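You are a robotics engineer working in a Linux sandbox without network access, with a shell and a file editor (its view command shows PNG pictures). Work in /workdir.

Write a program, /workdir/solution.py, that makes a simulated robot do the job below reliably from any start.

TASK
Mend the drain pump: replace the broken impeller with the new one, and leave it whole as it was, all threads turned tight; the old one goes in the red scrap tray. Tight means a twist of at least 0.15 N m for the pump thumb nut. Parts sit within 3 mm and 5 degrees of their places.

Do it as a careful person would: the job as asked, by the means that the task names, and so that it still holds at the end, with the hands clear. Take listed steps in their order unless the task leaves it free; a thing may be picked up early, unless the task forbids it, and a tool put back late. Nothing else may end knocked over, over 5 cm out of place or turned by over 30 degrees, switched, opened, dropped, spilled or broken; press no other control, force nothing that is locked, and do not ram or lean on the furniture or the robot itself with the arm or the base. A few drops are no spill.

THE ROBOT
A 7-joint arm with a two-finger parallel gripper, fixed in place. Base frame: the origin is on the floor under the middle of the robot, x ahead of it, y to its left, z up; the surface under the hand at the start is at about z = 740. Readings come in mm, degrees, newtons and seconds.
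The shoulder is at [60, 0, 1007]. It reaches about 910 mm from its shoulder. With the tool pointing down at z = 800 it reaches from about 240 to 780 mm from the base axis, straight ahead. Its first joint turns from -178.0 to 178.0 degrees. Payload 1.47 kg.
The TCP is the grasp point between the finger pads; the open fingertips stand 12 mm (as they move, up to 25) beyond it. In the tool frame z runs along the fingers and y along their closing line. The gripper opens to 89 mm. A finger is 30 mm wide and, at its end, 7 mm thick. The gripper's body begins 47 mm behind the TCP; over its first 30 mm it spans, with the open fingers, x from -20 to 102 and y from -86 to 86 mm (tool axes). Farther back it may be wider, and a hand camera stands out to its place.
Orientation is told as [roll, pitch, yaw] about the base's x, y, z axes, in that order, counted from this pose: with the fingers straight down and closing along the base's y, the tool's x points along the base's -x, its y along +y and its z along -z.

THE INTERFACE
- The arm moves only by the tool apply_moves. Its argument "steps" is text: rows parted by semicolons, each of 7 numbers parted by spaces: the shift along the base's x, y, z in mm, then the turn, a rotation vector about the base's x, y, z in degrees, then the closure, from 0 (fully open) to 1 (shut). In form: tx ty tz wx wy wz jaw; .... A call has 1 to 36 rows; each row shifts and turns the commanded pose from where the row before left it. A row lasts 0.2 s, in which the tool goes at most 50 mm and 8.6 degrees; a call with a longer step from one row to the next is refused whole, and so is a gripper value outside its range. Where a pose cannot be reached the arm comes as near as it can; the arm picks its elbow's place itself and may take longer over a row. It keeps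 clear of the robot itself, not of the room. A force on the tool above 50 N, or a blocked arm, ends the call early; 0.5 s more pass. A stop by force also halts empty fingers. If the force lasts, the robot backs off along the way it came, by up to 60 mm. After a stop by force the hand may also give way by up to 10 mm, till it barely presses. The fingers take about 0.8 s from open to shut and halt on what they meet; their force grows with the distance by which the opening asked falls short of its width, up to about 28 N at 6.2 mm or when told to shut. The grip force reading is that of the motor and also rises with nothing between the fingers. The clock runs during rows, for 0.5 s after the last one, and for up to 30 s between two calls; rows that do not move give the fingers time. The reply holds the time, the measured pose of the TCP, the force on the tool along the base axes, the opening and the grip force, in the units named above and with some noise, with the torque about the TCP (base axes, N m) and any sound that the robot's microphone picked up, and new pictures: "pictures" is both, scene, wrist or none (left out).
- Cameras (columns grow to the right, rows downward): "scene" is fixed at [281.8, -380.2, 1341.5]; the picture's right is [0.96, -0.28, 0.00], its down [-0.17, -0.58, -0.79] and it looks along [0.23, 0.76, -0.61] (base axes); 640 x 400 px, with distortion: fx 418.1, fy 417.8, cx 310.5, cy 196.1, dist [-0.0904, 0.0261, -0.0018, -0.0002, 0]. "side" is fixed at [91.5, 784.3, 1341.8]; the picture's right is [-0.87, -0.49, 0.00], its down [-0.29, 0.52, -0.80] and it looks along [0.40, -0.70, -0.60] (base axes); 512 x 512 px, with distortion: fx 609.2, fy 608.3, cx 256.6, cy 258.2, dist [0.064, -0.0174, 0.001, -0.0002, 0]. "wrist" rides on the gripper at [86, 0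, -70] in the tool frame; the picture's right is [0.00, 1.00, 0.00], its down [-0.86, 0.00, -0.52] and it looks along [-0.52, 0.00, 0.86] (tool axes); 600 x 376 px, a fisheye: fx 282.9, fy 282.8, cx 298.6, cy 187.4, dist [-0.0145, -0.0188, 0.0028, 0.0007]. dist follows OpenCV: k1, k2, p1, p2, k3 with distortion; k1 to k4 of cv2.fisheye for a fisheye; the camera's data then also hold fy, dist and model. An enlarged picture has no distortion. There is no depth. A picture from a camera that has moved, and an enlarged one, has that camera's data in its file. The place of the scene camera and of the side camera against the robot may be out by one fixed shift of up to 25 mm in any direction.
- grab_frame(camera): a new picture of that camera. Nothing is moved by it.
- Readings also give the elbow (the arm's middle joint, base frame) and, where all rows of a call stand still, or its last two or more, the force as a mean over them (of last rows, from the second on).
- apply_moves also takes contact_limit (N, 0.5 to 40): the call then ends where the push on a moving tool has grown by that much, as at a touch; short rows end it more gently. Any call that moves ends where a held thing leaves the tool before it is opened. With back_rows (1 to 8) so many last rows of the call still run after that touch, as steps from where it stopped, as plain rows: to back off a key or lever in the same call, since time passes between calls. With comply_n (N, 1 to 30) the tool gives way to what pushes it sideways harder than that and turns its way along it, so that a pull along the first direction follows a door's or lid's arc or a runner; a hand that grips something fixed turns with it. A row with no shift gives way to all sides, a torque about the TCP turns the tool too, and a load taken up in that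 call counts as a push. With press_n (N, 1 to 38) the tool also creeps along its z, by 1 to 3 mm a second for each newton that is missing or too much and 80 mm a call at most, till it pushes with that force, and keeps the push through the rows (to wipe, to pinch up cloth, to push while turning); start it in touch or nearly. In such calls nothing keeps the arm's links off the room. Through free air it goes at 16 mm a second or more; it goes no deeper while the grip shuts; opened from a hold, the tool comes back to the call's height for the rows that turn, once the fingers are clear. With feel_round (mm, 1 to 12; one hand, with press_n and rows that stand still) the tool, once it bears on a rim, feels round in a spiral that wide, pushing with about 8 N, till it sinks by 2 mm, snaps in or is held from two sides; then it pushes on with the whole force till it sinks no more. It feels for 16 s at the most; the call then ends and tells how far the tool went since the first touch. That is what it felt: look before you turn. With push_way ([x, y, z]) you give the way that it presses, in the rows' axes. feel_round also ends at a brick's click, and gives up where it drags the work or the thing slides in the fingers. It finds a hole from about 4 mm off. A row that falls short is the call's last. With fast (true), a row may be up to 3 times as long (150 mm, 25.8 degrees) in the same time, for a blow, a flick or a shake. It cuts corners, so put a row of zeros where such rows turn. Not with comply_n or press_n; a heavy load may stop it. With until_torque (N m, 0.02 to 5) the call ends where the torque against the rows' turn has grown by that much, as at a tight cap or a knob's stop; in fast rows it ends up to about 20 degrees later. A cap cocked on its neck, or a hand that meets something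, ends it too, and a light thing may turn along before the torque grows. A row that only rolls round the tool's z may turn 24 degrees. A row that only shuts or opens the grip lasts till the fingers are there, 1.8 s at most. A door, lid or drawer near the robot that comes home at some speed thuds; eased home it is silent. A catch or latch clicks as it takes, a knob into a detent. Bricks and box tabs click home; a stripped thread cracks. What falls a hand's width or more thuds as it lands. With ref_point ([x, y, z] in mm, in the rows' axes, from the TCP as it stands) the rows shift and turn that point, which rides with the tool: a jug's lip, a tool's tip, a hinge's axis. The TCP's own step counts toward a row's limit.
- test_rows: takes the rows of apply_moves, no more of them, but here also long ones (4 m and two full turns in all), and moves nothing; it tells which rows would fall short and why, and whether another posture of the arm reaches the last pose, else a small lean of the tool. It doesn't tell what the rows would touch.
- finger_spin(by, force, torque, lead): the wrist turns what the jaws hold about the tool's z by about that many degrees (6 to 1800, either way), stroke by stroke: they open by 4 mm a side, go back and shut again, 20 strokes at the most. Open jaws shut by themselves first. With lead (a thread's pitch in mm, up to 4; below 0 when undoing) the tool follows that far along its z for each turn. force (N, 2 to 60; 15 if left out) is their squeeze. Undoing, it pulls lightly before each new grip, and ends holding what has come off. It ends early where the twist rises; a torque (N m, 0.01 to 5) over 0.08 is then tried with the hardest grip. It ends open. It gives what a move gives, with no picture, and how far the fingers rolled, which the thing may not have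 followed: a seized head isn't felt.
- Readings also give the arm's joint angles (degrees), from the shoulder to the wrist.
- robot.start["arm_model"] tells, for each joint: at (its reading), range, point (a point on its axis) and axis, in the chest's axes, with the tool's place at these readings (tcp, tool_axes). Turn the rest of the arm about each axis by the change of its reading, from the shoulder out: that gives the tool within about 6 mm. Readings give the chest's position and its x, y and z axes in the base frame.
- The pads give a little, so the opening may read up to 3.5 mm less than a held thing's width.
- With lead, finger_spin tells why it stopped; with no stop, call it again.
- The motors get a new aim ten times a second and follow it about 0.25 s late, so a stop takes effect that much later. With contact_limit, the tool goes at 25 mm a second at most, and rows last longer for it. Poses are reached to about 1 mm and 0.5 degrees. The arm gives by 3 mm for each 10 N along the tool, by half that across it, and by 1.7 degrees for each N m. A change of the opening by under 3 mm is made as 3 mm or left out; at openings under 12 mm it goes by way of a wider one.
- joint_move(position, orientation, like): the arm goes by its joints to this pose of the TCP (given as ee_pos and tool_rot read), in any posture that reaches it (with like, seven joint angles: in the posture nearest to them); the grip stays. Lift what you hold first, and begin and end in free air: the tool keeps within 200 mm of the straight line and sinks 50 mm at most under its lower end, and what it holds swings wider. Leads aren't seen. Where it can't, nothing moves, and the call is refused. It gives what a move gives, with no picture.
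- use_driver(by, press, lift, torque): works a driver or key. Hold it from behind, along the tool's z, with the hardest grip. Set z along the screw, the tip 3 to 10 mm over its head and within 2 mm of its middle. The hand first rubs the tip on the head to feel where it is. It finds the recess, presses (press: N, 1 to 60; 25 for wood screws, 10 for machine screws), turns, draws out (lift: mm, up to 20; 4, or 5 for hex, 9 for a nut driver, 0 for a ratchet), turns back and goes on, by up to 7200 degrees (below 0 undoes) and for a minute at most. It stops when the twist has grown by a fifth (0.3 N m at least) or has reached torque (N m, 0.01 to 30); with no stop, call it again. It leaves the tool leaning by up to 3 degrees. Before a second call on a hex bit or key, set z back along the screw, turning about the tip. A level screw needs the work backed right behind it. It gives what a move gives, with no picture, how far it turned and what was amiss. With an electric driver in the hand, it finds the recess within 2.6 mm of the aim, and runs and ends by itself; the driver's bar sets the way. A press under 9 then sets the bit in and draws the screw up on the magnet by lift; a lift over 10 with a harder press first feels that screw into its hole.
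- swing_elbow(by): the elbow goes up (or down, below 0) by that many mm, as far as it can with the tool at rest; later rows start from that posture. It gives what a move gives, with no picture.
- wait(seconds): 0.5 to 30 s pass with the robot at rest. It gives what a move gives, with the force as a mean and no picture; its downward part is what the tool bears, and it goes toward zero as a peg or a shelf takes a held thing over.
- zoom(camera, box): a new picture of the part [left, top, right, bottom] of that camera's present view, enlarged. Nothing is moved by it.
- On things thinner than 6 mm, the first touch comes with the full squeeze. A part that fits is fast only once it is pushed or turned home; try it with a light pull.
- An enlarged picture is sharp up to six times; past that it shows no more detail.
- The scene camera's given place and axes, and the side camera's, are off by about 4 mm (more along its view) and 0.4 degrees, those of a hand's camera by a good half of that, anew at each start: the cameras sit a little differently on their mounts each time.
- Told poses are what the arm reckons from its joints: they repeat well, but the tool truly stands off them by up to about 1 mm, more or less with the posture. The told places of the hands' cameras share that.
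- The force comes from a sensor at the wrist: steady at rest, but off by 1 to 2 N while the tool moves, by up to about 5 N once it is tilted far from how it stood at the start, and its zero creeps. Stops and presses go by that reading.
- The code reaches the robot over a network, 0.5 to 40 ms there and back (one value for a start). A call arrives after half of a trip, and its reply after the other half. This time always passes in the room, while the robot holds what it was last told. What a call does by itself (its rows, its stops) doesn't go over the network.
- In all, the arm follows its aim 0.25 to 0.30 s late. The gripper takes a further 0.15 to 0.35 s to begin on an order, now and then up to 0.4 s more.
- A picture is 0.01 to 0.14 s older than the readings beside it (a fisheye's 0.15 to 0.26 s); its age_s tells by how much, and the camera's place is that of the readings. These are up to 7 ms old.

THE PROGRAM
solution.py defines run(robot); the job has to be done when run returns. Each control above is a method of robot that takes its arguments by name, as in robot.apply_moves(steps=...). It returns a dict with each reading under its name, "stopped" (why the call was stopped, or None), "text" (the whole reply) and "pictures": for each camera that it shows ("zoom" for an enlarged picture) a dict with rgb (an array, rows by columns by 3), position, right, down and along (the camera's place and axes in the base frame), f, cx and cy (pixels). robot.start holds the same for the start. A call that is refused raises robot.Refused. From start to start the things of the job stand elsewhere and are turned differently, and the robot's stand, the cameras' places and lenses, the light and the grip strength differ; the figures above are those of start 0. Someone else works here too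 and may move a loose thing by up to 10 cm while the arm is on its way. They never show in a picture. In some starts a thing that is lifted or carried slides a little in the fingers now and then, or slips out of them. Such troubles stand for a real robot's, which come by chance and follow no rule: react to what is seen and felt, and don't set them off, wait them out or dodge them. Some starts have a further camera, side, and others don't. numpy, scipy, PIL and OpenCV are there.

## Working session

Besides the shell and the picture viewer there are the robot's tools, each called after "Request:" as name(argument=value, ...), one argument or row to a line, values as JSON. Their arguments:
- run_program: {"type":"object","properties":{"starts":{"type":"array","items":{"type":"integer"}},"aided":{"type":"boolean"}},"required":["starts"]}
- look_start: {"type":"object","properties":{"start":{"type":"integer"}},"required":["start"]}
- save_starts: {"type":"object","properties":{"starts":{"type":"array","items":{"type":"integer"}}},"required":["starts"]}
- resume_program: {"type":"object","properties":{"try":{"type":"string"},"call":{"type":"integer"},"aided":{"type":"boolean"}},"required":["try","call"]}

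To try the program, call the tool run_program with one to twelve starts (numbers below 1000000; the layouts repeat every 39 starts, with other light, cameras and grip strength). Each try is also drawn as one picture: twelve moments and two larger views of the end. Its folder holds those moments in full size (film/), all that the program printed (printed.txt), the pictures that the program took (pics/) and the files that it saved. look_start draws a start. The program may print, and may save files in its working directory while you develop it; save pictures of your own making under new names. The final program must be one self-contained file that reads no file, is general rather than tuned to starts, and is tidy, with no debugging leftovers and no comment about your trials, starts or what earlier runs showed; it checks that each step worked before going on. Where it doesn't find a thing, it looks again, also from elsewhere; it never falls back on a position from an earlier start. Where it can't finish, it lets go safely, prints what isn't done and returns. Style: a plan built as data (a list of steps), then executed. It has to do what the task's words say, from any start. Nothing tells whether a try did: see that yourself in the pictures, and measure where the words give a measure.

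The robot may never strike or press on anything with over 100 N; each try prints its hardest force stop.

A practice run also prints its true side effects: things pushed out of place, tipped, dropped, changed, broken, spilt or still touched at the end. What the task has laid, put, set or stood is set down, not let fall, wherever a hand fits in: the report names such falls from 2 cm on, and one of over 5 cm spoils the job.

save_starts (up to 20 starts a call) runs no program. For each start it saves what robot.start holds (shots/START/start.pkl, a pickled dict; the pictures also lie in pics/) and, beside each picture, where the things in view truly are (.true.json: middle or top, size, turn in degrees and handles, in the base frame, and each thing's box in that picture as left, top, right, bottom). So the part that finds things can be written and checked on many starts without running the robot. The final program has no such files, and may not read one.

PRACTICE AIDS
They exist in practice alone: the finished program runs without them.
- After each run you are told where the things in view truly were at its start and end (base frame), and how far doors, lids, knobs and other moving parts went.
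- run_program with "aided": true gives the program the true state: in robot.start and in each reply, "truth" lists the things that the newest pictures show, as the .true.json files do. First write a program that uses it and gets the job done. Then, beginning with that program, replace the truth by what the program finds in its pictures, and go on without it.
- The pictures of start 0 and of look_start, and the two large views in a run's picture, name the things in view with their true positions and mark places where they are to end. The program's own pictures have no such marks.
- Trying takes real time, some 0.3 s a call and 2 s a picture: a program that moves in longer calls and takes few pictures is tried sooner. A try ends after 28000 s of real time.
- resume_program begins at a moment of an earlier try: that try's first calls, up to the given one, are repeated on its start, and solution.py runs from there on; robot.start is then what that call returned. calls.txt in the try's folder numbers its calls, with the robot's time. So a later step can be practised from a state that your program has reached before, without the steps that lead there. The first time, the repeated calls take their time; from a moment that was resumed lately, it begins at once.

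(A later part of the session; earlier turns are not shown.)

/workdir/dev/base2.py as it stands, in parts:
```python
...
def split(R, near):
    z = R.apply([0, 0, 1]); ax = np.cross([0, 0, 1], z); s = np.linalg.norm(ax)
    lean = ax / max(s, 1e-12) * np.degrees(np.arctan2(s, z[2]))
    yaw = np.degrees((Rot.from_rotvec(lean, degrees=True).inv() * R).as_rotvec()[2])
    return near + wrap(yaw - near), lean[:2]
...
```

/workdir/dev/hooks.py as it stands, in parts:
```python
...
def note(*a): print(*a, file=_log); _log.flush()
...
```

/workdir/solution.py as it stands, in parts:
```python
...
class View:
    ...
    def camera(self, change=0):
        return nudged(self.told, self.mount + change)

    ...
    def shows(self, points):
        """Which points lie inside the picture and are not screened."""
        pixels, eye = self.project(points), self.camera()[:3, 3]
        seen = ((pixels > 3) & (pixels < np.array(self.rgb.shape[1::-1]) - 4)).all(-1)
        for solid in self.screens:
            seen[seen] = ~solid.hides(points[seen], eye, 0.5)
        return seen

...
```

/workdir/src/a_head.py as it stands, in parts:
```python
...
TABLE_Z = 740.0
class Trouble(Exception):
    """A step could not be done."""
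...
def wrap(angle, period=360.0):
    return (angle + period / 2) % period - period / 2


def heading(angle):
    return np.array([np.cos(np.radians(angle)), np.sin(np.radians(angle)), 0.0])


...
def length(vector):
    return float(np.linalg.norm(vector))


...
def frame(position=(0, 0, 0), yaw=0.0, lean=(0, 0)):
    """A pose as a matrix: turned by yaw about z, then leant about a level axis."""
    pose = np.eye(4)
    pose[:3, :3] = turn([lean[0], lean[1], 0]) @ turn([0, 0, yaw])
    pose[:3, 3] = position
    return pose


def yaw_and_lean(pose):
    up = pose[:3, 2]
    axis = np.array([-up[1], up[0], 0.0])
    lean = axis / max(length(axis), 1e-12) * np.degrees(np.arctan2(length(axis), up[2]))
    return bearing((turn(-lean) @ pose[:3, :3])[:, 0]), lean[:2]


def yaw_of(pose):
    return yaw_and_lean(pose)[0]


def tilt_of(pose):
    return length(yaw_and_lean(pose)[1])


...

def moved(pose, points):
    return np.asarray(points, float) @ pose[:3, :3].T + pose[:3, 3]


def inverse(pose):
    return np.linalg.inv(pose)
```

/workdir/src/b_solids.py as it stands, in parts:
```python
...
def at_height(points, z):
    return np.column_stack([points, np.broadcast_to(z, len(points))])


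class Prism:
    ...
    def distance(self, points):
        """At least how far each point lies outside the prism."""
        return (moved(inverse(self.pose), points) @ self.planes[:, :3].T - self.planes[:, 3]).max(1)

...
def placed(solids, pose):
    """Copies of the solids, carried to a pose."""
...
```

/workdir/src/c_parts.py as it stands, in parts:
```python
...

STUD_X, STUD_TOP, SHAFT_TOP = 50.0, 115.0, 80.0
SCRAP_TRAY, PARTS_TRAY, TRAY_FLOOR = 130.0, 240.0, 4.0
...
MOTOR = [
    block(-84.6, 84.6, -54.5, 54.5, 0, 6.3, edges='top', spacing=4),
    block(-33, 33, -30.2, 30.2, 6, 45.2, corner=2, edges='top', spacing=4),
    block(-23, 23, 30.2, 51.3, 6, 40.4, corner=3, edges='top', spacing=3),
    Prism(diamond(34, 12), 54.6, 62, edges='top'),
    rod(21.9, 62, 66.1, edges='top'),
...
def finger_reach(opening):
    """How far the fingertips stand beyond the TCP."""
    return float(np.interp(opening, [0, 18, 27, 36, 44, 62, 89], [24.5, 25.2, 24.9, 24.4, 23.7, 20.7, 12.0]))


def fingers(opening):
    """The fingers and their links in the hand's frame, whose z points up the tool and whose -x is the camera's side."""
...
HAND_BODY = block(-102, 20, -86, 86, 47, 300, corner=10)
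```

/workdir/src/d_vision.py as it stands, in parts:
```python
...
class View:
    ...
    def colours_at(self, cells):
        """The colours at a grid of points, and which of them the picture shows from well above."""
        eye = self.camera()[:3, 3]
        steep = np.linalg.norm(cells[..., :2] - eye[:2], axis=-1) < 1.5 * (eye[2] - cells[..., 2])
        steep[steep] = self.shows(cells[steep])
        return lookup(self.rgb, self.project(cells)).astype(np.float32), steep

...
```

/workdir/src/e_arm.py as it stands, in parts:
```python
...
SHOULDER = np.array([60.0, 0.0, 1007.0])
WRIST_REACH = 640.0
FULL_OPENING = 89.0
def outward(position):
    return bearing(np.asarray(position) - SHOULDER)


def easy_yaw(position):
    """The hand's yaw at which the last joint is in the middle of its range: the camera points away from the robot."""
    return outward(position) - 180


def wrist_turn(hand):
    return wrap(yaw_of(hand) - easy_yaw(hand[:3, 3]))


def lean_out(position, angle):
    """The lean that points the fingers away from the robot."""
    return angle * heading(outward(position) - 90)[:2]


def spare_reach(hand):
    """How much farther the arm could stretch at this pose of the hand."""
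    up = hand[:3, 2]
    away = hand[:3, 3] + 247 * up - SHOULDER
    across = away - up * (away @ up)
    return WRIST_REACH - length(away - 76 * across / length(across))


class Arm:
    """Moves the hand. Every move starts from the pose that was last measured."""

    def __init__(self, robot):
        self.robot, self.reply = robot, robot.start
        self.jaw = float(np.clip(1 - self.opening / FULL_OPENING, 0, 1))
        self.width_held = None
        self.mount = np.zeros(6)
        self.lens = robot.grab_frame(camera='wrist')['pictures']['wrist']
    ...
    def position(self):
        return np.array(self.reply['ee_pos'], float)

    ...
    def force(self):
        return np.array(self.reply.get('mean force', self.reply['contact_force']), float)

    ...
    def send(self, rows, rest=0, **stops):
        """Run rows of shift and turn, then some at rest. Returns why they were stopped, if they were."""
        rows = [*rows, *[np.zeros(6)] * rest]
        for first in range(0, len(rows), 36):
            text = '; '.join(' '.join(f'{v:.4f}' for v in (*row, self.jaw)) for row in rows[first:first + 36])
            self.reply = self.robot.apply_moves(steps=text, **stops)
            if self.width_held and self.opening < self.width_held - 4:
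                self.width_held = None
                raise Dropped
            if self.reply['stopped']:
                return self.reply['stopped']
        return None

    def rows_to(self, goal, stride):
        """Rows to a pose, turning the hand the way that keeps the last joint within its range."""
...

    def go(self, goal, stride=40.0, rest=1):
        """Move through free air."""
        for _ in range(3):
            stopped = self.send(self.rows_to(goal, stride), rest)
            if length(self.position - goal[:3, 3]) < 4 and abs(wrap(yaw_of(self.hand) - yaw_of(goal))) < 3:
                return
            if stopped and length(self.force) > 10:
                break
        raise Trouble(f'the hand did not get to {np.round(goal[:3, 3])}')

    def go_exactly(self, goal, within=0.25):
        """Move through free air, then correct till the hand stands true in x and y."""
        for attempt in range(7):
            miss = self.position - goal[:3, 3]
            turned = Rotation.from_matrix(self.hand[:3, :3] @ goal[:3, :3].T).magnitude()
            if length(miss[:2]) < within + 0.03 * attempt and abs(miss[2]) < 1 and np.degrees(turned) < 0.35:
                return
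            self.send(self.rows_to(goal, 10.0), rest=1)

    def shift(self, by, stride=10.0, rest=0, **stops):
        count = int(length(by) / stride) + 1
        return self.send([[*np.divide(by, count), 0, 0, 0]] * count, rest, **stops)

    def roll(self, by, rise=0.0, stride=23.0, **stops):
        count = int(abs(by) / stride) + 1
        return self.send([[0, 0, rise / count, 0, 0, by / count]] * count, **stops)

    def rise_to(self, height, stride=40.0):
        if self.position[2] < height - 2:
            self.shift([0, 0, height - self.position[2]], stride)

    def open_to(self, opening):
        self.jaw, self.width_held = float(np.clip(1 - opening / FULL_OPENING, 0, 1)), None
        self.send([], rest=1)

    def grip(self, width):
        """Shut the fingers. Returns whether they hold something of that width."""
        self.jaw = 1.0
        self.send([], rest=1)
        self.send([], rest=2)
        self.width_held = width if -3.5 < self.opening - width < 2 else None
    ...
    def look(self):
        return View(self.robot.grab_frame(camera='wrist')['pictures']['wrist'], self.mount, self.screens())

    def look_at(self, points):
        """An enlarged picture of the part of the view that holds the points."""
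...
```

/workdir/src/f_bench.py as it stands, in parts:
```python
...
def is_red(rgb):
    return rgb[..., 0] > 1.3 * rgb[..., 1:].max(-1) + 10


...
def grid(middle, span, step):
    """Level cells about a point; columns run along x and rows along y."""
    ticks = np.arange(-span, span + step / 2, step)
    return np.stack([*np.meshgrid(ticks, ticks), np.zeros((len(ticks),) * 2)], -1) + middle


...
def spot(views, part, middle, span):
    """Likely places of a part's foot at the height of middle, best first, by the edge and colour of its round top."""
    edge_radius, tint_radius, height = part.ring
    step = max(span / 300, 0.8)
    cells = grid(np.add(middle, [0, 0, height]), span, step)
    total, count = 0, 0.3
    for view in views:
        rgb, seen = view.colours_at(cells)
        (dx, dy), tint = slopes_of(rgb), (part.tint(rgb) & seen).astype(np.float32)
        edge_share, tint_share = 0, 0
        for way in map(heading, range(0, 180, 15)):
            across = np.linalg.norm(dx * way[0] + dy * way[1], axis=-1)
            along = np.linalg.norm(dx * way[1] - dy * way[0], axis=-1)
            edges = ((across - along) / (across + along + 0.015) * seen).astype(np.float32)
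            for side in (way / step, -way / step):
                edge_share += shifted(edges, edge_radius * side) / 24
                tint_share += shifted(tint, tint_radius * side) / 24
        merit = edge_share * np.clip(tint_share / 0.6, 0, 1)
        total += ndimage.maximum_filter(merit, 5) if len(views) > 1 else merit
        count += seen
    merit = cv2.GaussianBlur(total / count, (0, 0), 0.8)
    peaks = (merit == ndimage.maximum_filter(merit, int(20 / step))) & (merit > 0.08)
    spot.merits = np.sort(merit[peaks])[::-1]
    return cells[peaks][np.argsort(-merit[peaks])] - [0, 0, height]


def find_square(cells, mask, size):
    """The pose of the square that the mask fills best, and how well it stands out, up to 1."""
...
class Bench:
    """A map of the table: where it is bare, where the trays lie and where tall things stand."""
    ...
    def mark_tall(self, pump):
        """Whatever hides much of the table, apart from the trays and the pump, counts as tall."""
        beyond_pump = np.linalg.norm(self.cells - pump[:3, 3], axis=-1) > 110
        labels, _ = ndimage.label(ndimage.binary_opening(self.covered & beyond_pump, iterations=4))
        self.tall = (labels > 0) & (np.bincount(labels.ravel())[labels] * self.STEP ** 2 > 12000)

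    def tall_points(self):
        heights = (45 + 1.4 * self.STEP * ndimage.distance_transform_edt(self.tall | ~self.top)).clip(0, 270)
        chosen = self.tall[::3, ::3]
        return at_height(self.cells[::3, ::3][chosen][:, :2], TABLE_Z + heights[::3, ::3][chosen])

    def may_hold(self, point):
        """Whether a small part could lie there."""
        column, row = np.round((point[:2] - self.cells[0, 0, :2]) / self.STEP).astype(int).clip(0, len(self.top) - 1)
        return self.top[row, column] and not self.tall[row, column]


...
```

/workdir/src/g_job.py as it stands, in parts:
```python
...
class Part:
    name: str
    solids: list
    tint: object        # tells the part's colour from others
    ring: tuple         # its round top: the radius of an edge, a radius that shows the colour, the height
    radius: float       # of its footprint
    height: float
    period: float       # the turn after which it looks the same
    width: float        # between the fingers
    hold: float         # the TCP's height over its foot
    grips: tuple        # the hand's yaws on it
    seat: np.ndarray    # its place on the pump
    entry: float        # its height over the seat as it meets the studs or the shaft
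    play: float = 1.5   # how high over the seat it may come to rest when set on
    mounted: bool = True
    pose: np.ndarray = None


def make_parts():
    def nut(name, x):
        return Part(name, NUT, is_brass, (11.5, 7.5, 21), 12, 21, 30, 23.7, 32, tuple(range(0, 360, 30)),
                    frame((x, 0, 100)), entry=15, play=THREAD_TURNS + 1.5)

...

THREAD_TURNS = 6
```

```bash
cd /workdir/src; python3 - <<'E'
s=open('f_bench.py').read()
s=s.replace("    spot.merits = np.sort(merit[peaks])[::-1]\n","")
open('f_bench.py','w').write(s)
s=open('b_solids.py').read()
s+='''def cloud(solids, pose):
    """Points round the tops of the solids."""
    return moved(pose, np.vstack([moved(solid.pose, at_height(solid.rim, solid.high)) for solid in solids]))


'''
open('b_solids.py','w').write(s)
s=open('a_head.py').read()
s=s.replace('''def moved(pose''','''def raised(pose, by):
    return frame((0, 0, by)) @ pose


def moved(pose''')
open('a_head.py','w').write(s)
s=open('c_parts.py').read()
s=s.replace("STUD_X, STUD_TOP, SHAFT_TOP = 50.0, 115.0, 80.0","STUD_X, STUD_TOP, SHAFT_TOP, PUMP_TOP = 50.0, 115.0, 80.0, 128.0\nTHREAD_LENGTH, THREAD_PITCH = 6.0, 1.0")
open('c_parts.py','w').write(s)
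s=open('e_arm.py').read()
s=s.replace("WRIST_REACH = 640.0","WRIST_REACH = 646.0")
s=s.replace('''class Arm:''','''def reachable(hand):
    """The same pose, leant outward about the TCP as far as it takes to reach it."""
    leant = hand.copy()
    for angle in np.arange(0, 50, 0.25):
        leant[:3, :3] = frame(lean=lean_out(hand[:3, 3], angle))[:3, :3] @ hand[:3, :3]
        if spare_reach(leant) >= 0:
            return leant
    return hand


class Arm:''')
a=s.index('    def go(self'); b=s.index('    def open_to')
s=s[:a]+'''    def go(self, goal, stride=40.0, rest=1):
        """Move through free air."""
        goal = reachable(goal)
        for _ in range(3):
            stopped = self.send(self.rows_to(goal, stride), rest)
            if length(self.position - goal[:3, 3]) < 4 and abs(wrap(yaw_of(self.hand) - yaw_of(goal))) < 3:
                return
            if stopped and length(self.force) > 10:
                break
        raise Trouble(f'the hand did not get to {np.round(goal[:3, 3])}')

    def go_exactly(self, goal):
        """Make a short move through free air and correct it till the hand stands true."""
        goal = reachable(goal)
        for attempt in range(7):
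            miss = self.position - goal[:3, 3]
            turned = np.degrees(Rotation.from_matrix(self.hand[:3, :3] @ goal[:3, :3].T).magnitude())
            if length(miss[:2]) < 0.25 + 0.04 * attempt and abs(miss[2]) < 1 and turned < 0.3 + 0.03 * attempt:
                return
            self.send(self.rows_to(goal, 10.0), rest=1)

    def feel_to(self, goal, limit=4.0, stride=2.0):
        """Move slowly, stopping at a touch. Returns how far short of the goal the hand stays."""
        goal = reachable(goal)
        self.send(self.rows_to(goal, stride), contact_limit=limit)
        return length(self.position - goal[:3, 3])

    def shift(self, by, stride=10.0, rest=0, **stops):
        count = int(length(by) / stride) + 1
        return self.send([[*np.divide(by, count), 0, 0, 0]] * count, rest, **stops)

    def roll(self, by, rise=0.0, stride=23.0, rest=0, **stops):
        """Turn about the tool's axis, anticlockwise as seen from above."""
        count = int(abs(by) / stride) + 1
        return self.send([[0, 0, rise / count, *self.hand[:3, 2] * by / count]] * count, rest, **stops)

    def rise_to(self, height):
        if self.position[2] < height - 2:
            self.go(raised(self.hand, height - self.position[2]), rest=0)

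    def bear(self, way, force, done):
        """Pull (way 1) or push (way -1) straight, harder and harder up to the force, till done() holds.

        The arm bends under the load, so each step also takes out the side force. Ends unloaded."""
        aim = np.zeros(3)
        for _ in range(60):
            if done() or abs(self.force[2]) > force:
                break
            step = np.array([*np.clip(0.2 * self.force[:2], -1.5, 1.5), 1.5 * way])
            aim += step
            start = self.position
            if self.shift(step):
                return done()
            aim -= self.position - start
        finished = done()
        self.shift(-aim * min(1.0, abs(self.force[2]) / 3), stride=4.0)
        return finished

    def heard(self, sound):
        return any(line.startswith('heard') and sound in line for line in self.reply['text'].splitlines())

'''+s[b:]
s=s.replace('''            if self.width_held and self.opening < self.width_held - 4:''','''            if self.width_held and (self.opening < self.width_held - 4 or 'left the tool' in str(self.reply['stopped'])):''')
open('e_arm.py','w').write(s)
s=open('g_job.py').read()
s=s.replace("\n\nTHREAD_TURNS = 6\n","\n\n").replace("THREAD_TURNS","THREAD_LENGTH")
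s+='''SURVEYS = [[(450, -80, 1090), (450, 230, 1090), (440, 520, 1090)], [(480, 80, 1110), (470, 390, 1110), (400, 600, 1090)]]
ON_BENCH = (5, 5, 3, 0, 0, 5)
IN_HAND = (3, 1, 0.7, 0.3, 3, 5)
GOOD_FIT = 0.55
STROKE = 240.0
SNUG, TIGHT = 0.1, 0.24


class Job:
    def __init__(self, robot):
        self.arm, self.parts = Arm(robot), make_parts()
        self.bench = self.pump = self.held = self.grip = None
        self.surveys, self.overview = 0, []

    # ------------------------------------------------------------ what stands where

    def pump_solids(self, without=None):
        mounted = [part for part in self.parts.values() if part.mounted and part is not without]
        return MOTOR + [solid for part in mounted for solid in placed(part.solids, part.seat)]

    def loose_parts(self, without=None):
        return [part for part in self.parts.values()
                if not part.mounted and part.pose is not None and part not in (without, self.held)]

    def clearance(self, hand, part):
        """How far the hand, opened for the part, keeps from everything else."""
        points = np.vstack([self.bench.tall_points(), cloud(self.pump_solids(part), self.pump),
                            *[cloud(other.solids, other.pose) for other in self.loose_parts(part)]])
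        points = points[np.linalg.norm(points - hand[:3, 3], axis=1) < 300]
        solids = placed([*fingers(part.width + 16), HAND_BODY], hand)
        return min(solid.distance(points).min(initial=100) for solid in solids)

    def cruise_height(self):
        return TABLE_Z + PUMP_TOP + 10 + (self.held.hold if self.held else 30)

    def travel(self, goal, rest=1):
        """Up, across above the pump's height, and down."""
        height = max(self.cruise_height(), goal[2, 3])
        if length((self.arm.position - goal[:3, 3])[:2]) > 10 or abs(wrap(yaw_of(self.arm.hand) - yaw_of(goal))) > 10:
            self.arm.rise_to(self.cruise_height())
            if height > goal[2, 3] + 2:
                self.arm.go(raised(goal, height - goal[2, 3]), rest=0)
        self.arm.go(goal, rest=rest)

    # ------------------------------------------------------------ looking

    def survey(self):
        """Map the bench from above; each time from other places."""
        self.arm.rise_to(self.cruise_height())
        self.overview = []
        for i, place in enumerate(SURVEYS[self.surveys % len(SURVEYS)]):
            if not i and not self.surveys:
                self.arm.rise_to(place[2])
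            for lean in (15, 38)[::-1 if i % 2 else 1]:
                self.arm.go(frame(place, -180, (0, -lean)), rest=2)
                self.overview.append(self.arm.look())
        self.surveys += 1
        self.bench = Bench(self.overview)
        if self.pump is not None:
            self.bench.mark_tall(self.pump)

    def view_over(self, place):
        """The survey picture that shows a place from most nearly above."""
        views = [view for view in self.overview if view.shows(place + grid(np.zeros(3), 30, 30)).all()] or self.overview
        return min(views, key=lambda view: length((view.camera()[:3, 3] - place)[:2]))

    def find_pump(self):
        cover = self.parts['cover']
        for _ in range(3):
            self.survey()
            places = spot(self.overview, cover, [550, 250, TABLE_Z + cover.seat[2, 3]], 600)[:2]
            fits = [search(self.view_over(place), self.pump_solids(), frame([*place[:2], TABLE_Z]), 8,
                           np.arange(0, 360, 5), ON_BENCH) for place in places]
            best = max(fits, key=lambda found: found.score, default=None)
            if best and best.score > GOOD_FIT and self.bench.scrap_merit > 0.6:
                self.pump = frame([*best.pose[:2, 3], TABLE_Z], yaw_of(best.pose))
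                self.bench.mark_tall(self.pump)
                return
        raise Trouble('the pump and the scrap tray were not found')

    def calibrate(self):
        """Look at the pump from four sides, to learn its pose and how the camera really sits on the hand."""
        solids, place = self.pump_solids(), self.pump[:3, 3] + [0, 0, 190]
        for _ in range(2):
            views = []
            for wrist in (0, -120, -40, 40, 120)[1:]:
                self.travel(frame(place, easy_yaw(place) + wrist), rest=2)
                views.append(self.arm.look_at(cloud(solids, self.pump)))
            starts = [search(views[1], solids, self.pump @ frame(yaw=flip), 10, np.arange(-6, 7, 3), (5, 5, 0, 0, 0, 5)).pose
                      for flip in (0, 180)]
            fits = [fit(views, solids, start, (5, 5, 0, 0, 0, 5), (5, 4, 3, 2, 1.5, 1, 0.7, 0.5, 0.4, 0.4), (3, 3, 3, 0.3, 0.3, 0.3))
                    for start in starts]
            best = max(fits, key=lambda found: found.score)
            if best.score > 0.65:
                self.pump, self.arm.mount = best.pose, self.arm.mount + best.mount_change
                return
            self.find_pump()
            place = self.pump[:3, 3] + [0, 0, 200]
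        raise Trouble('the pump could not be measured')

    def measure_pump(self, without=None):
        """Measure the pump's pose from where the hand is. Returns whether it was seen well."""
        solids = self.pump_solids(without)
        view = self.arm.look_at(cloud(solids, self.pump))
        if self.held:
            view.screens += placed(self.held.solids, self.arm.hand @ self.grip)
        start = frame([*self.pump[:2, 3], TABLE_Z], yaw_of(self.pump))
        found = fit([view], solids, start, (5, 5, 0.5, 0, 0, 5))
        if found.score < 0.7:
            found = search(view, solids, start, 12, np.arange(-8, 9, 2), (5, 5, 0.5, 0, 0, 5))
        if found.score > GOOD_FIT:
            self.pump = found.pose
        return found.score > GOOD_FIT

    def refind_pump(self):
        """Look for the pump about its last place, from farther off."""
        for side in (0, 60, -60):
            place = self.pump[:3, 3] + [0, 0, 250]
            self.travel(frame(place, easy_yaw(place) + side), rest=2)
            view = self.arm.look()
            found = search(view, self.pump_solids(), self.pump, 110, np.arange(-40, 41, 8), (5, 5, 0, 0, 0, 5))
            if found.score > GOOD_FIT:
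                self.pump = found.pose
                return
        raise Trouble('the pump was lost from sight')

    def recognise(self, view, part, place):
        """Fit a part that stands near the place, turned any way."""
        yaws = np.arange(0, part.period, 6) if part.period > 30 else [0]
        return search(view, part.solids, frame(place), 6, yaws, ON_BENCH)

    def look_near(self, part, place):
        """Look for a loose part about a place. Returns whether it was found."""
        hand = frame([*place[:2], TABLE_Z + 170], easy_yaw(place), lean_out(place, 12))
        self.travel(hand, rest=2)
        middle = np.array([*place[:2], TABLE_Z + 2])
        view = self.arm.look_at(middle + [130 * heading(angle) for angle in range(0, 360, 30)])
        others = [other.pose[:3, 3] for other in self.loose_parts(part)]
        places = [p for p in spot([view], part, middle, 135)
                  if self.bench.may_hold(p) and all(length((p - other)[:2]) > 15 for other in others)]
        for candidate in places[:3]:
            found = self.recognise(view, part, candidate)
            if found.score > GOOD_FIT:
                part.pose = found.pose
                return view
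        return None

    def locate(self, part):
        """Find a loose part: where it was last seen, else anywhere on the bench. Returns the picture of it."""
        for attempt in range(4):
            if part.pose is not None and not attempt:
                places = [part.pose[:3, 3]]
            else:
                if attempt:
                    self.survey()
                places = [p for p in spot(self.overview, part, [550, 250, TABLE_Z + 2], 600) if self.bench.may_hold(p)][:5]
                places = sorted(places, key=lambda p: -self.recognise(self.view_over(p), part, p).score)[:2]
            for place in places:
                view = self.look_near(part, place)
                if view:
                    return view
        raise Trouble(f'the {part.name} was not found')

    def measure_grip(self):
        """Measure how the held part sits in the fingers, for it may have slid."""
        part, pose = self.held, self.arm.hand @ self.grip
        view = self.arm.look_at(np.vstack([cloud(part.solids, pose), cloud(part.solids, raised(pose, -part.height / 2))]))
        freedom = IN_HAND if part.period > 30 else (*IN_HAND[:5], 0)
        start = self.grip.copy()
        aligned = frame(start[:3, 3])
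        solids = placed(part.solids, inverse(aligned) @ start)
        found = search(view, solids, self.arm.hand @ aligned, 5, np.arange(-12, 13, 2) if freedom[5] else [0], freedom)
        if found.score > GOOD_FIT:
            self.grip = inverse(self.arm.hand) @ found.pose @ inverse(aligned) @ start
        return found.score > GOOD_FIT

    # ------------------------------------------------------------ taking and leaving

    def seats(self, part):
        """The poses on the pump in which the part is home."""
        return [self.pump @ part.seat @ frame(yaw=yaw) for yaw in np.arange(0, 360, part.period)]

    def easiest_seat(self, part, grip):
        return min(self.seats(part), key=lambda seat: abs(wrist_turn(seat @ inverse(grip)) - 10))

    def grips(self, part):
        """The ways to hold a part, as its poses in the hand, that the arm can reach where the part stands."""
        upright = [inverse(frame((0, 0, part.hold), yaw)) for yaw in part.grips]
        if part.mounted or part.period == 360 or spare_reach(part.pose @ inverse(upright[0])) > 3:
            return [grip for grip in upright if abs(wrist_turn(part.pose @ inverse(grip))) < 150]
        place, reach = part.pose[:3, 3], finger_reach(part.width)
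        for angle in range(5, 51):
            hand = frame((0, 0, 0), easy_yaw(place), lean_out(place, angle))
            inset = min(15 * np.cos(np.radians(angle)), 2.2 / np.tan(np.radians(angle)))
            corner = place - inset * heading(outward(place)) + [0, 0, part.hold - reach + 0.6]
            hand[:3, 3] = corner - hand[:3, :3] @ [15, 0, -reach]
            if spare_reach(hand) > min(8, 0.5 * (45 - angle)):
                return [inverse(hand) @ part.pose]
        raise Trouble(f'the {part.name} lies out of reach')

    def choose_grip(self, part):
        def cost(grip):
            hand, home = part.pose @ inverse(grip), self.easiest_seat(part, grip) @ inverse(grip)
            cramped = max(0, 15 - self.clearance(hand, part))
            return 30 * cramped + abs(wrist_turn(hand)) + 3 * max(0, abs(wrist_turn(home)) - 120)

        grip = min(self.grips(part), key=cost)
        if self.clearance(part.pose @ inverse(grip), part) < 0:
            raise Trouble(f'the hand has no room at the {part.name}')
        return grip

    def pick(self, part):
        """Find the part, look at it once more from close by, and shut the fingers on it."""
        for _ in range(5):
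            views = [] if part.mounted else [self.locate(part)]
            if part.mounted:
                part.pose = self.pump @ part.seat
            grip = self.choose_grip(part)
            over = part.height - part.hold + finger_reach(part.width) + 12
            self.arm.open_to(part.width + 16)
            self.travel(raised(part.pose @ inverse(grip), over), rest=2)
            if part.mounted:
                if not self.measure_pump():
                    self.refind_pump()
                    continue
                part.pose = self.pump @ part.seat
            else:
                view = self.arm.look_at(np.vstack([cloud(part.solids, part.pose), cloud(part.solids, raised(part.pose, -part.height))]))
                found = search(view, part.solids, part.pose, 5, [0], (*ON_BENCH[:5], 5 * (part.period > 30)))
                if found.score < GOOD_FIT:
                    continue
                both = fit([view, *views], part.solids, found.pose, (*ON_BENCH[:5], 5 * (part.period > 30)))
                part.pose = both.pose if both.score > 0.9 * found.score else found.pose
            hand = part.pose @ inverse(grip)
            self.arm.go_exactly(raised(hand, over - 6))
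            if self.arm.feel_to(hand, 5.0, 3.0) < 2.5 and self.arm.grip(part.width):
                self.held, self.grip = part, inverse(self.arm.hand) @ part.pose
                self.grip[1, 3] = 0
                return
            self.release(part)
        raise Trouble(f'the {part.name} could not be gripped')

    def release(self, part):
        """Open the fingers and draw them up off the part."""
        self.arm.open_to(part.width + 16)
        self.held = None
        self.arm.feel_to(raised(self.arm.hand, 22), 8.0, 5.0)

    def lift_off(self, part):
        """Draw the held part up off its studs or shaft."""
        start = self.arm.position[2]
        if self.parts['old impeller'] is part:
            if not self.arm.bear(1, 42, lambda: self.arm.position[2] > start + 4):
                raise Trouble('the old impeller does not come off')
        clear = raised(self.pump @ part.seat, part.entry + 4) @ inverse(self.grip)
        for _ in range(3):
            if self.arm.position[2] > clear[2, 3] - 2 or self.arm.feel_to(clear, 10.0, 3.0) < 2:
                part.mounted = False
                return
        raise Trouble(f'the {part.name} sticks on the pump')

    def parking_spot(self, part):
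        """A pose for the held part on the bare table, near the pump and with room for the hand."""
        cells, room = self.bench.cells[::3, ::3].reshape(-1, 3), self.bench.room[::3, ::3].ravel() - part.radius
        for other in self.loose_parts():
            room = np.minimum(room, np.linalg.norm((cells - other.pose[:3, 3])[:, :2], axis=1) - part.radius - other.radius)
        away = np.linalg.norm((cells - SHOULDER)[:, :2], axis=1)
        from_pump = np.linalg.norm(cells - self.pump[:3, 3], axis=1)
        cost = from_pump + 6 * (55 - room).clip(0) + 3 * (away - 600).clip(0)
        usable = (room > 20) & (away > 330) & (away < 690) & (from_pump > 130 + part.radius / 2)
        home = yaw_of(self.easiest_seat(part, self.grip))
        for place in cells[usable][np.argsort(cost[usable])][:300:2]:
            if tilt_of(self.grip) > 10:
                yaws = [easy_yaw(place) - yaw_of(inverse(self.grip))]
            else:
                yaws = home + np.array([0, 30, -30, 60, -60, 90, -90])
            for yaw in yaws:
                hand = frame(place, yaw) @ inverse(self.grip)
                if abs(wrist_turn(hand)) < 125 and self.clearance(hand, part) > 25:
                    return frame(place, yaw)
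        raise Trouble(f'there is no room to put the {part.name} down')

    def set_down(self, pose):
        """Stand the held part at the pose. Returns False, still holding it, if something is in the way."""
        part = self.held
        self.travel(raised(pose, 28) @ inverse(self.grip), rest=2)
        self.measure_grip()
        for _ in range(2):
            short = self.arm.feel_to(raised(pose, -5) @ inverse(self.grip), 3.5)
            if short < 7.5:
                part.pose = self.arm.hand @ self.grip
                part.pose = frame([*part.pose[:2, 3], pose[2, 3]], yaw_of(part.pose))
                self.release(part)
                return True
        return False

    def park(self):
        for _ in range(3):
            if self.set_down(self.parking_spot(self.held)):
                return
            self.survey()
        raise Trouble(f'the {self.held.name} could not be put down')

    def scrap(self):
        """Stand the held part in the middle of the scrap tray."""
        part = self.held
        for _ in range(3):
            place = self.bench.scrap_tray[:3, 3]
            self.travel(frame(place + [0, 0, 200], easy_yaw(place), lean_out(place, 10)), rest=2)
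            cells = grid(place + [0, 0, 8], 190, 2.0)
            rgb, seen = self.arm.look().colours_at(cells)
            tray, merit = find_square(cells, is_red(rgb) & seen, SCRAP_TRAY)
            if merit > 0.6:
                self.bench.scrap_tray = raised(tray, -8)
                poses = [frame(self.bench.scrap_tray[:3, 3] + [0, 0, TRAY_FLOOR], yaw) for yaw in range(0, 360, 20)]
                pose = min(poses, key=lambda p: abs(wrist_turn(p @ inverse(self.grip)))
                           + 30 * max(0, 20 - self.clearance(p @ inverse(self.grip), part)))
                if self.set_down(pose):
                    return
            self.survey()
        raise Trouble('the scrap tray was not found')

    def set_on(self, part):
        """Lower the held part over its studs or shaft, aiming by the picture of both."""
        self.travel(raised(self.easiest_seat(part, self.grip), part.entry + 12) @ inverse(self.grip), rest=2)
        nudges = [np.zeros(3)] * 2 + [0.9 * heading(angle) for angle in (0, 180, 90, 270)]
        for nudge in nudges:
            for _ in range(3):
                if not (self.measure_grip() and self.measure_pump()):
                    return False
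                seat = self.easiest_seat(part, self.grip) @ frame(nudge)
                goal = raised(seat, part.entry + 3) @ inverse(self.grip)
                change = length(goal[:3, 3] - self.arm.position) + abs(wrap(yaw_of(goal) - yaw_of(self.arm.hand)))
                self.arm.go_exactly(goal)
                if change < 2:
                    break
            self.arm.feel_to(raised(seat, -2) @ inverse(self.grip), 5.0, 1.5)
            if (self.arm.hand @ self.grip)[2, 3] - seat[2, 3] < part.play:
                part.mounted = True
                return True
            self.arm.feel_to(goal, 10.0)
            self.arm.send([], rest=2)
        return False

    def moving(self, part, action):
        """Pick a part and do something with it. If it slips out of the fingers, find it and begin again."""
        for _ in range(6):
            try:
                self.pick(part)
                if part.mounted:
                    self.lift_off(part)
                if action():
                    return
            except Dropped:
                print(f'The {part.name} slipped out of the fingers.')
                part.pose, part.mounted = self.arm.hand @ self.grip, False
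                self.release(part)
        raise Trouble(f'the {part.name} could not be brought to its place')

    # ------------------------------------------------------------ the threads

    def take_nut(self, nut, height, wrist):
        """Grip a nut on its stud, with the wrist turned to begin a stroke."""
        place = (self.pump @ nut.seat)[:3, 3] + [0, 0, nut.hold + height]
        hand = frame(place, easy_yaw(place) + wrist)
        if length((self.arm.position - place)[:2]) > 4 or self.arm.position[2] > place[2] + 8:
            self.arm.open_to(nut.width + 16)
            self.travel(raised(hand, 28), rest=2)
            if not self.measure_pump(without=nut):
                self.refind_pump()
            place = (self.pump @ nut.seat)[:3, 3] + [0, 0, nut.hold + height]
            hand = frame(place, easy_yaw(place) + wrist)
            self.arm.go_exactly(raised(hand, 20))
            if self.arm.feel_to(hand, 5.0, 3.0) > 2.5:
                raise Trouble(f'something is in the way at the {nut.name}')
        else:
            self.arm.open_to(nut.width + 9)
            self.arm.roll(wrist - wrist_turn(self.arm.hand))
            if length(self.arm.position - place) > 0.7:
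                self.arm.go(hand, rest=0)
        if not self.arm.grip(nut.width):
            raise Trouble(f'the {nut.name} is not on its stud')

    def comes_away(self):
        """Try the held thing with a light pull, and set it back."""
        start = self.arm.position[2]
        self.arm.shift([0, 0, 2.5], stride=1.5, rest=2)
        loose = self.arm.position[2] - start > 1.3
        self.arm.shift([0, 0, -2.5], stride=1.5)
        return loose

    def unscrew(self, name):
        nut, lead = self.parts[name], THREAD_PITCH * STROKE / 360
        for stroke in range(24):
            height = min(stroke * lead, THREAD_LENGTH)
            self.take_nut(nut, height, -STROKE / 2)
            self.arm.roll(STROKE, lead)
            if height + lead > THREAD_LENGTH - 0.1 and self.comes_away():
                self.release(nut)
                nut.rest = THREAD_LENGTH
                return
        raise Trouble(f'the {name} does not come off its thread')

    def screw_down(self, name):
        nut, lead = self.parts[name], THREAD_PITCH * STROKE / 360
        for stroke in range(16):
            self.take_nut(nut, max(THREAD_LENGTH - stroke * lead, 0), STROKE / 2)
            self.arm.shift([0, 0, -0.7])
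            if self.arm.roll(-STROKE, -lead, until_torque=SNUG):
                self.release(nut)
                nut.rest = 0
                return
        raise Trouble(f'the {name} does not draw down')

    def tighten(self, name):
        nut = self.parts[name]
        self.take_nut(nut, 0, STROKE / 2)
        for _ in range(40):
            self.arm.roll(-3, rest=2)
            if abs(self.arm.reply['wrist_torque'][2]) > TIGHT:
                self.release(nut)
                return
        raise Trouble(f'the {name} does not get tight')

    # ------------------------------------------------------------ the plan's steps

    def take_off(self, name):
        self.moving(self.parts[name], lambda: self.park() or True)

    def throw_out(self, name):
        self.moving(self.parts[name], lambda: self.scrap() or True)

    def put_on(self, name):
        part = self.parts[name]

        def action():
            home = self.easiest_seat(part, self.grip) @ inverse(self.grip)
            if tilt_of(self.grip) < 4 and abs(wrist_turn(home)) < 150 and self.set_on(part):
                if name == 'new impeller':
                    if not self.arm.bear(-1, 42, lambda: self.arm.heard('snap')):
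                        raise Trouble('the new impeller does not snap home')
                self.release(part)
                return True
            self.park()
            return False

        self.moving(part, action)


PLAN = [
    ('find the pump', Job.find_pump),
    ('measure the pump', Job.calibrate),
    ('undo the first nut', Job.unscrew, 'first nut'),
    ('take the first nut off', Job.take_off, 'first nut'),
    ('undo the second nut', Job.unscrew, 'second nut'),
    ('take the second nut off', Job.take_off, 'second nut'),
    ('take the cover off', Job.take_off, 'cover'),
    ('take the housing off', Job.take_off, 'housing'),
    ('put the old impeller in the scrap tray', Job.throw_out, 'old impeller'),
    ('press the new impeller on', Job.put_on, 'new impeller'),
    ('put the housing on', Job.put_on, 'housing'),
    ('put the cover on', Job.put_on, 'cover'),
    ('put the first nut on', Job.put_on, 'first nut'),
    ('screw the first nut down', Job.screw_down, 'first nut'),
    ('put the second nut on', Job.put_on, 'second nut'),
    ('screw the second nut down', Job.screw_down, 'second nut'),
    ('tighten the first nut', Job.tighten, 'first nut'),
    ('tighten the second nut', Job.tighten, 'second nut'),
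]


def run(robot):
    job = Job(robot)
    for i, (title, step, *arguments) in enumerate(PLAN):
        try:
            step(job, *arguments)
        except (Trouble, Dropped, robot.Refused) as trouble:
            print(f'Stopped: {trouble}. Not done: ' + '; '.join(item[0] for item in PLAN[i:]) + '.')
            return
    job.arm.rise_to(TABLE_Z + 250)
    print('The pump is mended.')
'''
s=s.replace("    mounted: bool = True\n","    mounted: bool = True\n    rest: float = 0.0   # how high over the seat it stands\n")
s=s.replace("placed(part.solids, part.seat)]","placed(part.solids, raised(part.seat, part.rest))]")
s=s.replace("part.pose = self.pump @ part.seat\n","part.pose = self.pump @ raised(part.seat, part.rest)\n")
open('g_job.py','w').write(s)
E
cd ..; cat >> dev/hooks.py <<'E'
def _wrap_fit():
    global search
    real = search
    def search(view, solids, pose, *a):
        r = real(view, solids, pose, *a); y, l = yaw_and_lean(r.pose)
        note('    search n=%d' % len(solids), np.round(r.pose[:3, 3], 2), round(y, 2), np.round(l, 2), 'score %.2f' % r.score); return r
_wrap_fit()
def _trace(name):
    real = getattr(Job, name)
    def f(s, *a, **k):
        note('#', name, [getattr(x, 'name', x) for x in a if isinstance(x, (str, Part))])
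        r = real(s, *a, **k)
        if name in ('measure_pump', 'calibrate', 'find_pump'): note('    PUMP', np.round(s.pump[:3, 3], 2), round(yaw_of(s.pump), 2), r, np.round(s.arm.mount, 2) if name == 'calibrate' else '')
        if name in ('measure_grip', 'pick'): y, l = yaw_and_lean(s.grip); note('    GRIP', np.round(s.grip[:3, 3], 2), round(y, 2), np.round(l, 2), r)
        if name in ('set_on', 'set_down'): note('    ->', name, r)
        return r
    setattr(Job, name, f); return real, f
_map = dict(_trace(n) for n in 'find_pump calibrate measure_pump refind_pump look_near measure_grip pick lift_off set_down scrap set_on unscrew screw_down tighten take_off throw_out put_on release survey'.split())
PLAN = [(t, _map.get(f, f), *a) for t, f, *a in PLAN]
_cb = fit
def fit(views, solids, pose, *a):
    r = _cb(views, solids, pose, *a)
    import sys
    if sys._getframe(1).f_code.co_name not in ('<genexpr>', 'search'): note('    fit n=%d views=%d' % (len(solids), len(views)), np.round(r.pose[:3, 3], 2), round(yaw_of(r.pose), 2), 'score %.2f' % r.score)
    return r
E
cat > dev/build.sh <<'E'
#!/bin/bash
cd /workdir; cat src/*.py > solution.py
[ "$1" = final ] || cat dev/hooks.py $1 >> solution.py
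python3 -m py_compile solution.py && wc -l solution.py
E
chmod +x dev/build.sh; dev/build.sh
```

```text
1316 solution.py
```

Request:
run_program(
  starts=[40],
  aided=true,
)

```text
start 40: the program ran to its end; ended at 519 s after 320 calls; force stops 0; side effects: impeller old was dropped, not set down; picture: runs/017_start40/film.png
truly, at the start (base frame, mm): pump motor middle [590.0, 324.0, 797.0], turned -86.0 degrees; pump housing middle [578.0, 323.0, 818.0], turned -86.0 degrees; pump cover middle [590.0, 324.0, 851.0], turned -86.0 degrees; new impeller middle [627.0, 560.0, 755.0], turned 49.0 degrees; pump thumb nut middle [586.0, 374.0, 850.0], turned -86.0 degrees; pump thumb nut middle [594.0, 274.0, 850.0], turned -86.0 degrees; red scrap tray top [682.0, 147.0, 744.0], turned -96.0 degrees
truly, at the end (base frame, mm): pump motor middle [590.0, 323.0, 797.0], turned -86.0 degrees; pump housing middle [642.0, -89.0, 756.0], turned -86.0 degrees; pump cover middle [523.0, 19.0, 757.0], turned -86.0 degrees; new impeller middle [627.0, 560.0, 755.0], turned 49.0 degrees; pump thumb nut middle [486.0, 199.0, 750.0], turned 143.0 degrees; pump thumb nut middle [545.0, 151.0, 750.0], turned -171.0 degrees; broken impeller middle [588.0, -105.0, 762.0], turned -62.0 degrees; red scrap tray top [682.0, 147.0, 744.0], turned -96.0 degrees; red scrap tray middle [682.0, 147.0, 747.0], turned -96.0 degrees
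The old impeller slipped out of the fingers.
Stopped: the old impeller was not found. Not done: put the old impeller in the scrap tray; press the new impeller on; put the housing on; put the cover on; put the first nut on; screw the first nut down; put the second nut on; screw the second nut down; tighten the first nut; tighten the second nut.
```

```bash
cd /workdir; grep -n -v '^  t' runs/017_start40/log.txt | grep -v PIC | cut -c1-150 | head -130
```

```text
2:# find_pump []
3:# survey []
17:    search n=27 [592.08 320.77 741.11] -86.18 [-0.  0.] score 0.72
18:    search n=27 [586.76 340.6  745.07] 86.0 [-0.  0.] score 0.27
19:    PUMP [592.08 320.77 740.  ] -86.18 None 
20:# calibrate []
29:    search n=27 [590.33 320.64 740.  ] -86.22 [-0.  0.] score 0.81
30:    search n=27 [590.34 320.65 740.  ] 93.77 [-0.  0.] score 0.82
31:    fit n=27 views=4 [590.64 323.07 740.  ] -86.06 score 0.85
32:    fit n=27 views=4 [590.6  323.08 740.  ] 93.92 score 0.80
33:    PUMP [590.64 323.07 740.  ] -86.06 None [-1.94  0.18  1.07  0.01 -0.09 -0.04]
34:# unscrew ['first nut']
38:# measure_pump []
40:    fit n=25 views=1 [590.35 322.94 740.31] -86.01 score 0.90
41:    PUMP [590.35 322.94 740.31] -86.01 True 
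99:# release ['first nut']
102:# take_off ['first nut']
103:# pick ['first nut']
108:# measure_pump []
110:    fit n=27 views=1 [590.78 323.3  740.33] -85.88 score 0.93
111:    PUMP [590.78 323.3  740.33] -85.88 True 
117:    GRIP [ -0.3    0.   -32.47] 29.82 [0.3 0.2] None
118:# lift_off ['first nut']
120:# set_down []
124:# measure_grip []
126:    search n=2 [485.85 197.49 767.66] 124.2 [0.46 0.18] score 1.00
127:    GRIP [ -0.65   0.27 -32.44] 29.82 [ 0.29 -0.18] True
129:# release ['first nut']
132:    -> set_down True
133:# unscrew ['second nut']
138:# measure_pump []
140:    fit n=23 views=1 [590.86 323.16 740.48] -86.03 score 0.85
141:    PUMP [590.86 323.16 740.48] -86.03 True 
196:# release ['second nut']
199:# take_off ['second nut']
200:# pick ['second nut']
205:# measure_pump []
207:    fit n=25 views=1 [591.22 321.96 740.19] -86.01 score 0.86
208:    PUMP [591.22 321.96 740.19] -86.01 True 
216:    GRIP [  0.24   0.   -32.01] 29.99 [-0.1 -0.3] None
217:# lift_off ['second nut']
219:# set_down []
223:# measure_grip []
225:    search n=2 [546.27 149.56 768.57] 154.0 [-0.52 -0.39] score 1.00
226:    GRIP [ -0.49   0.33 -32.04] 29.99 [-0.11 -0.02] True
228:# release ['second nut']
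231:    -> set_down True
232:# take_off ['cover']
233:# pick ['cover']
238:# measure_pump []
240:    fit n=23 views=1 [590.89 321.88 740.28] -85.87 score 0.90
241:    PUMP [590.89 321.88 740.28] -85.87 True 
250:    GRIP [  0.39   0.   -37.71] -0.37 [ 0.1 -0.1] None
251:# lift_off ['cover']
253:# set_down []
257:# measure_grip []
259:    search n=4 [521.    16.93 767.62] -85.67 [ 0.06 -0.2 ] score 0.98
260:    GRIP [  0.79   0.21 -37.99] -0.44 [ 0.1  -0.06] True
262:# release ['cover']
265:    -> set_down True
266:# take_off ['housing']
267:# pick ['housing']
272:# measure_pump []
274:    fit n=19 views=1 [590.96 321.86 740.22] -85.86 score 0.92
275:    PUMP [590.96 321.86 740.22] -85.86 True 
280:    GRIP [ -0.49   0.   -46.27] -0.06 [0.1 0.3] None
281:# lift_off ['housing']
283:# set_down []
287:# measure_grip []
289:    search n=5 [654.2  -89.45 766.71] -85.89 [-0.31  0.06] score 1.00
290:    GRIP [ -0.39   0.4  -46.29] -0.15 [0.11 0.2 ] True
292:# release ['housing']
295:    -> set_down True
296:# throw_out ['old impeller']
297:# pick ['old impeller']
302:# measure_pump []
304:    fit n=14 views=1 [590.7  321.76 739.98] -85.92 score 0.87
305:    PUMP [590.7  321.76 739.98] -85.92 True 
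312:    GRIP [ -0.75   0.   -38.41] 0.38 [0.2 0.3] None
313:# lift_off ['old impeller']
319:# scrap []
323:# set_down []
326:# measure_grip []
328:    search n=4 [679.62 147.49 772.4 ] -35.34 [-1.02 -1.16] score 0.73
329:    GRIP [-4.220e+00  3.000e-02 -3.846e+01] 5.25 [ 0.24 -0.53] True
332:    -> set_down False
333:# survey []
349:# set_down []
352:# measure_grip []
354:    search n=4 [681.94 146.86 771.37] -24.2 [-0.28  0.31] score 0.76
355:    GRIP [ -3.56  -0.25 -38.48] 6.54 [ 0.27 -1.06] True
358:    -> set_down False
359:# survey []
362:# release ['old impeller']
365:# pick ['old impeller']
366:# look_near ['old impeller']
369:    search n=4 [ 594.02 -107.96  742.06] 12.7 [-0.  0.] score 0.38
370:# survey []
383:    search n=4 [484.37 201.51 742.39] 70.9 [-0.  0.] score 0.42
384:    search n=4 [541.71 150.74 742.91] 153.24 [-0.  0.] score 0.44
385:    search n=4 [594.85 -99.61 741.28] 147.04 [-0.  0.] score 0.45
386:    search n=4 [ 597.36 -101.19  742.17] 66.63 [-0.  0.] score 0.48
387:# look_near ['old impeller']
390:    search n=4 [ 587.88 -103.58  741.72] 167.63 [-0.  0.] score 0.34
391:# look_near ['old impeller']
394:    search n=4 [ 587.89 -105.56  741.58] 132.44 [-0.  0.] score 0.32
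395:# survey []
408:    search n=4 [485.81 194.51 741.81] 11.87 [-0.  0.] score 0.46
409:    search n=4 [548.41 147.18 741.21] 0.28 [-0.  0.] score 0.44
410:    search n=4 [ 598.76 -114.59  743.02] 171.07 [-0.  0.] score 0.36
411:# look_near ['old impeller']
414:# look_near ['old impeller']
417:# survey []
430:    search n=4 [541.28 152.78 740.78] 165.51 [-0.  0.] score 0.40
431:    search n=4 [484.05 200.97 742.87] -2.32 [-0.  0.] score 0.50
432:    search n=4 [ 598.47 -100.57  742.46] 0.22 [-0.  0.] score 0.42
433:# look_near ['old impeller']
436:# look_near ['old impeller']
439:    search n=4 [ 587.6  -105.28  741.57] 133.26 [-0.  0.] score 0.35
440:    search n=4 [ 590.9  -117.82  742.34] 173.36 [-0.  0.] score 0.33
```

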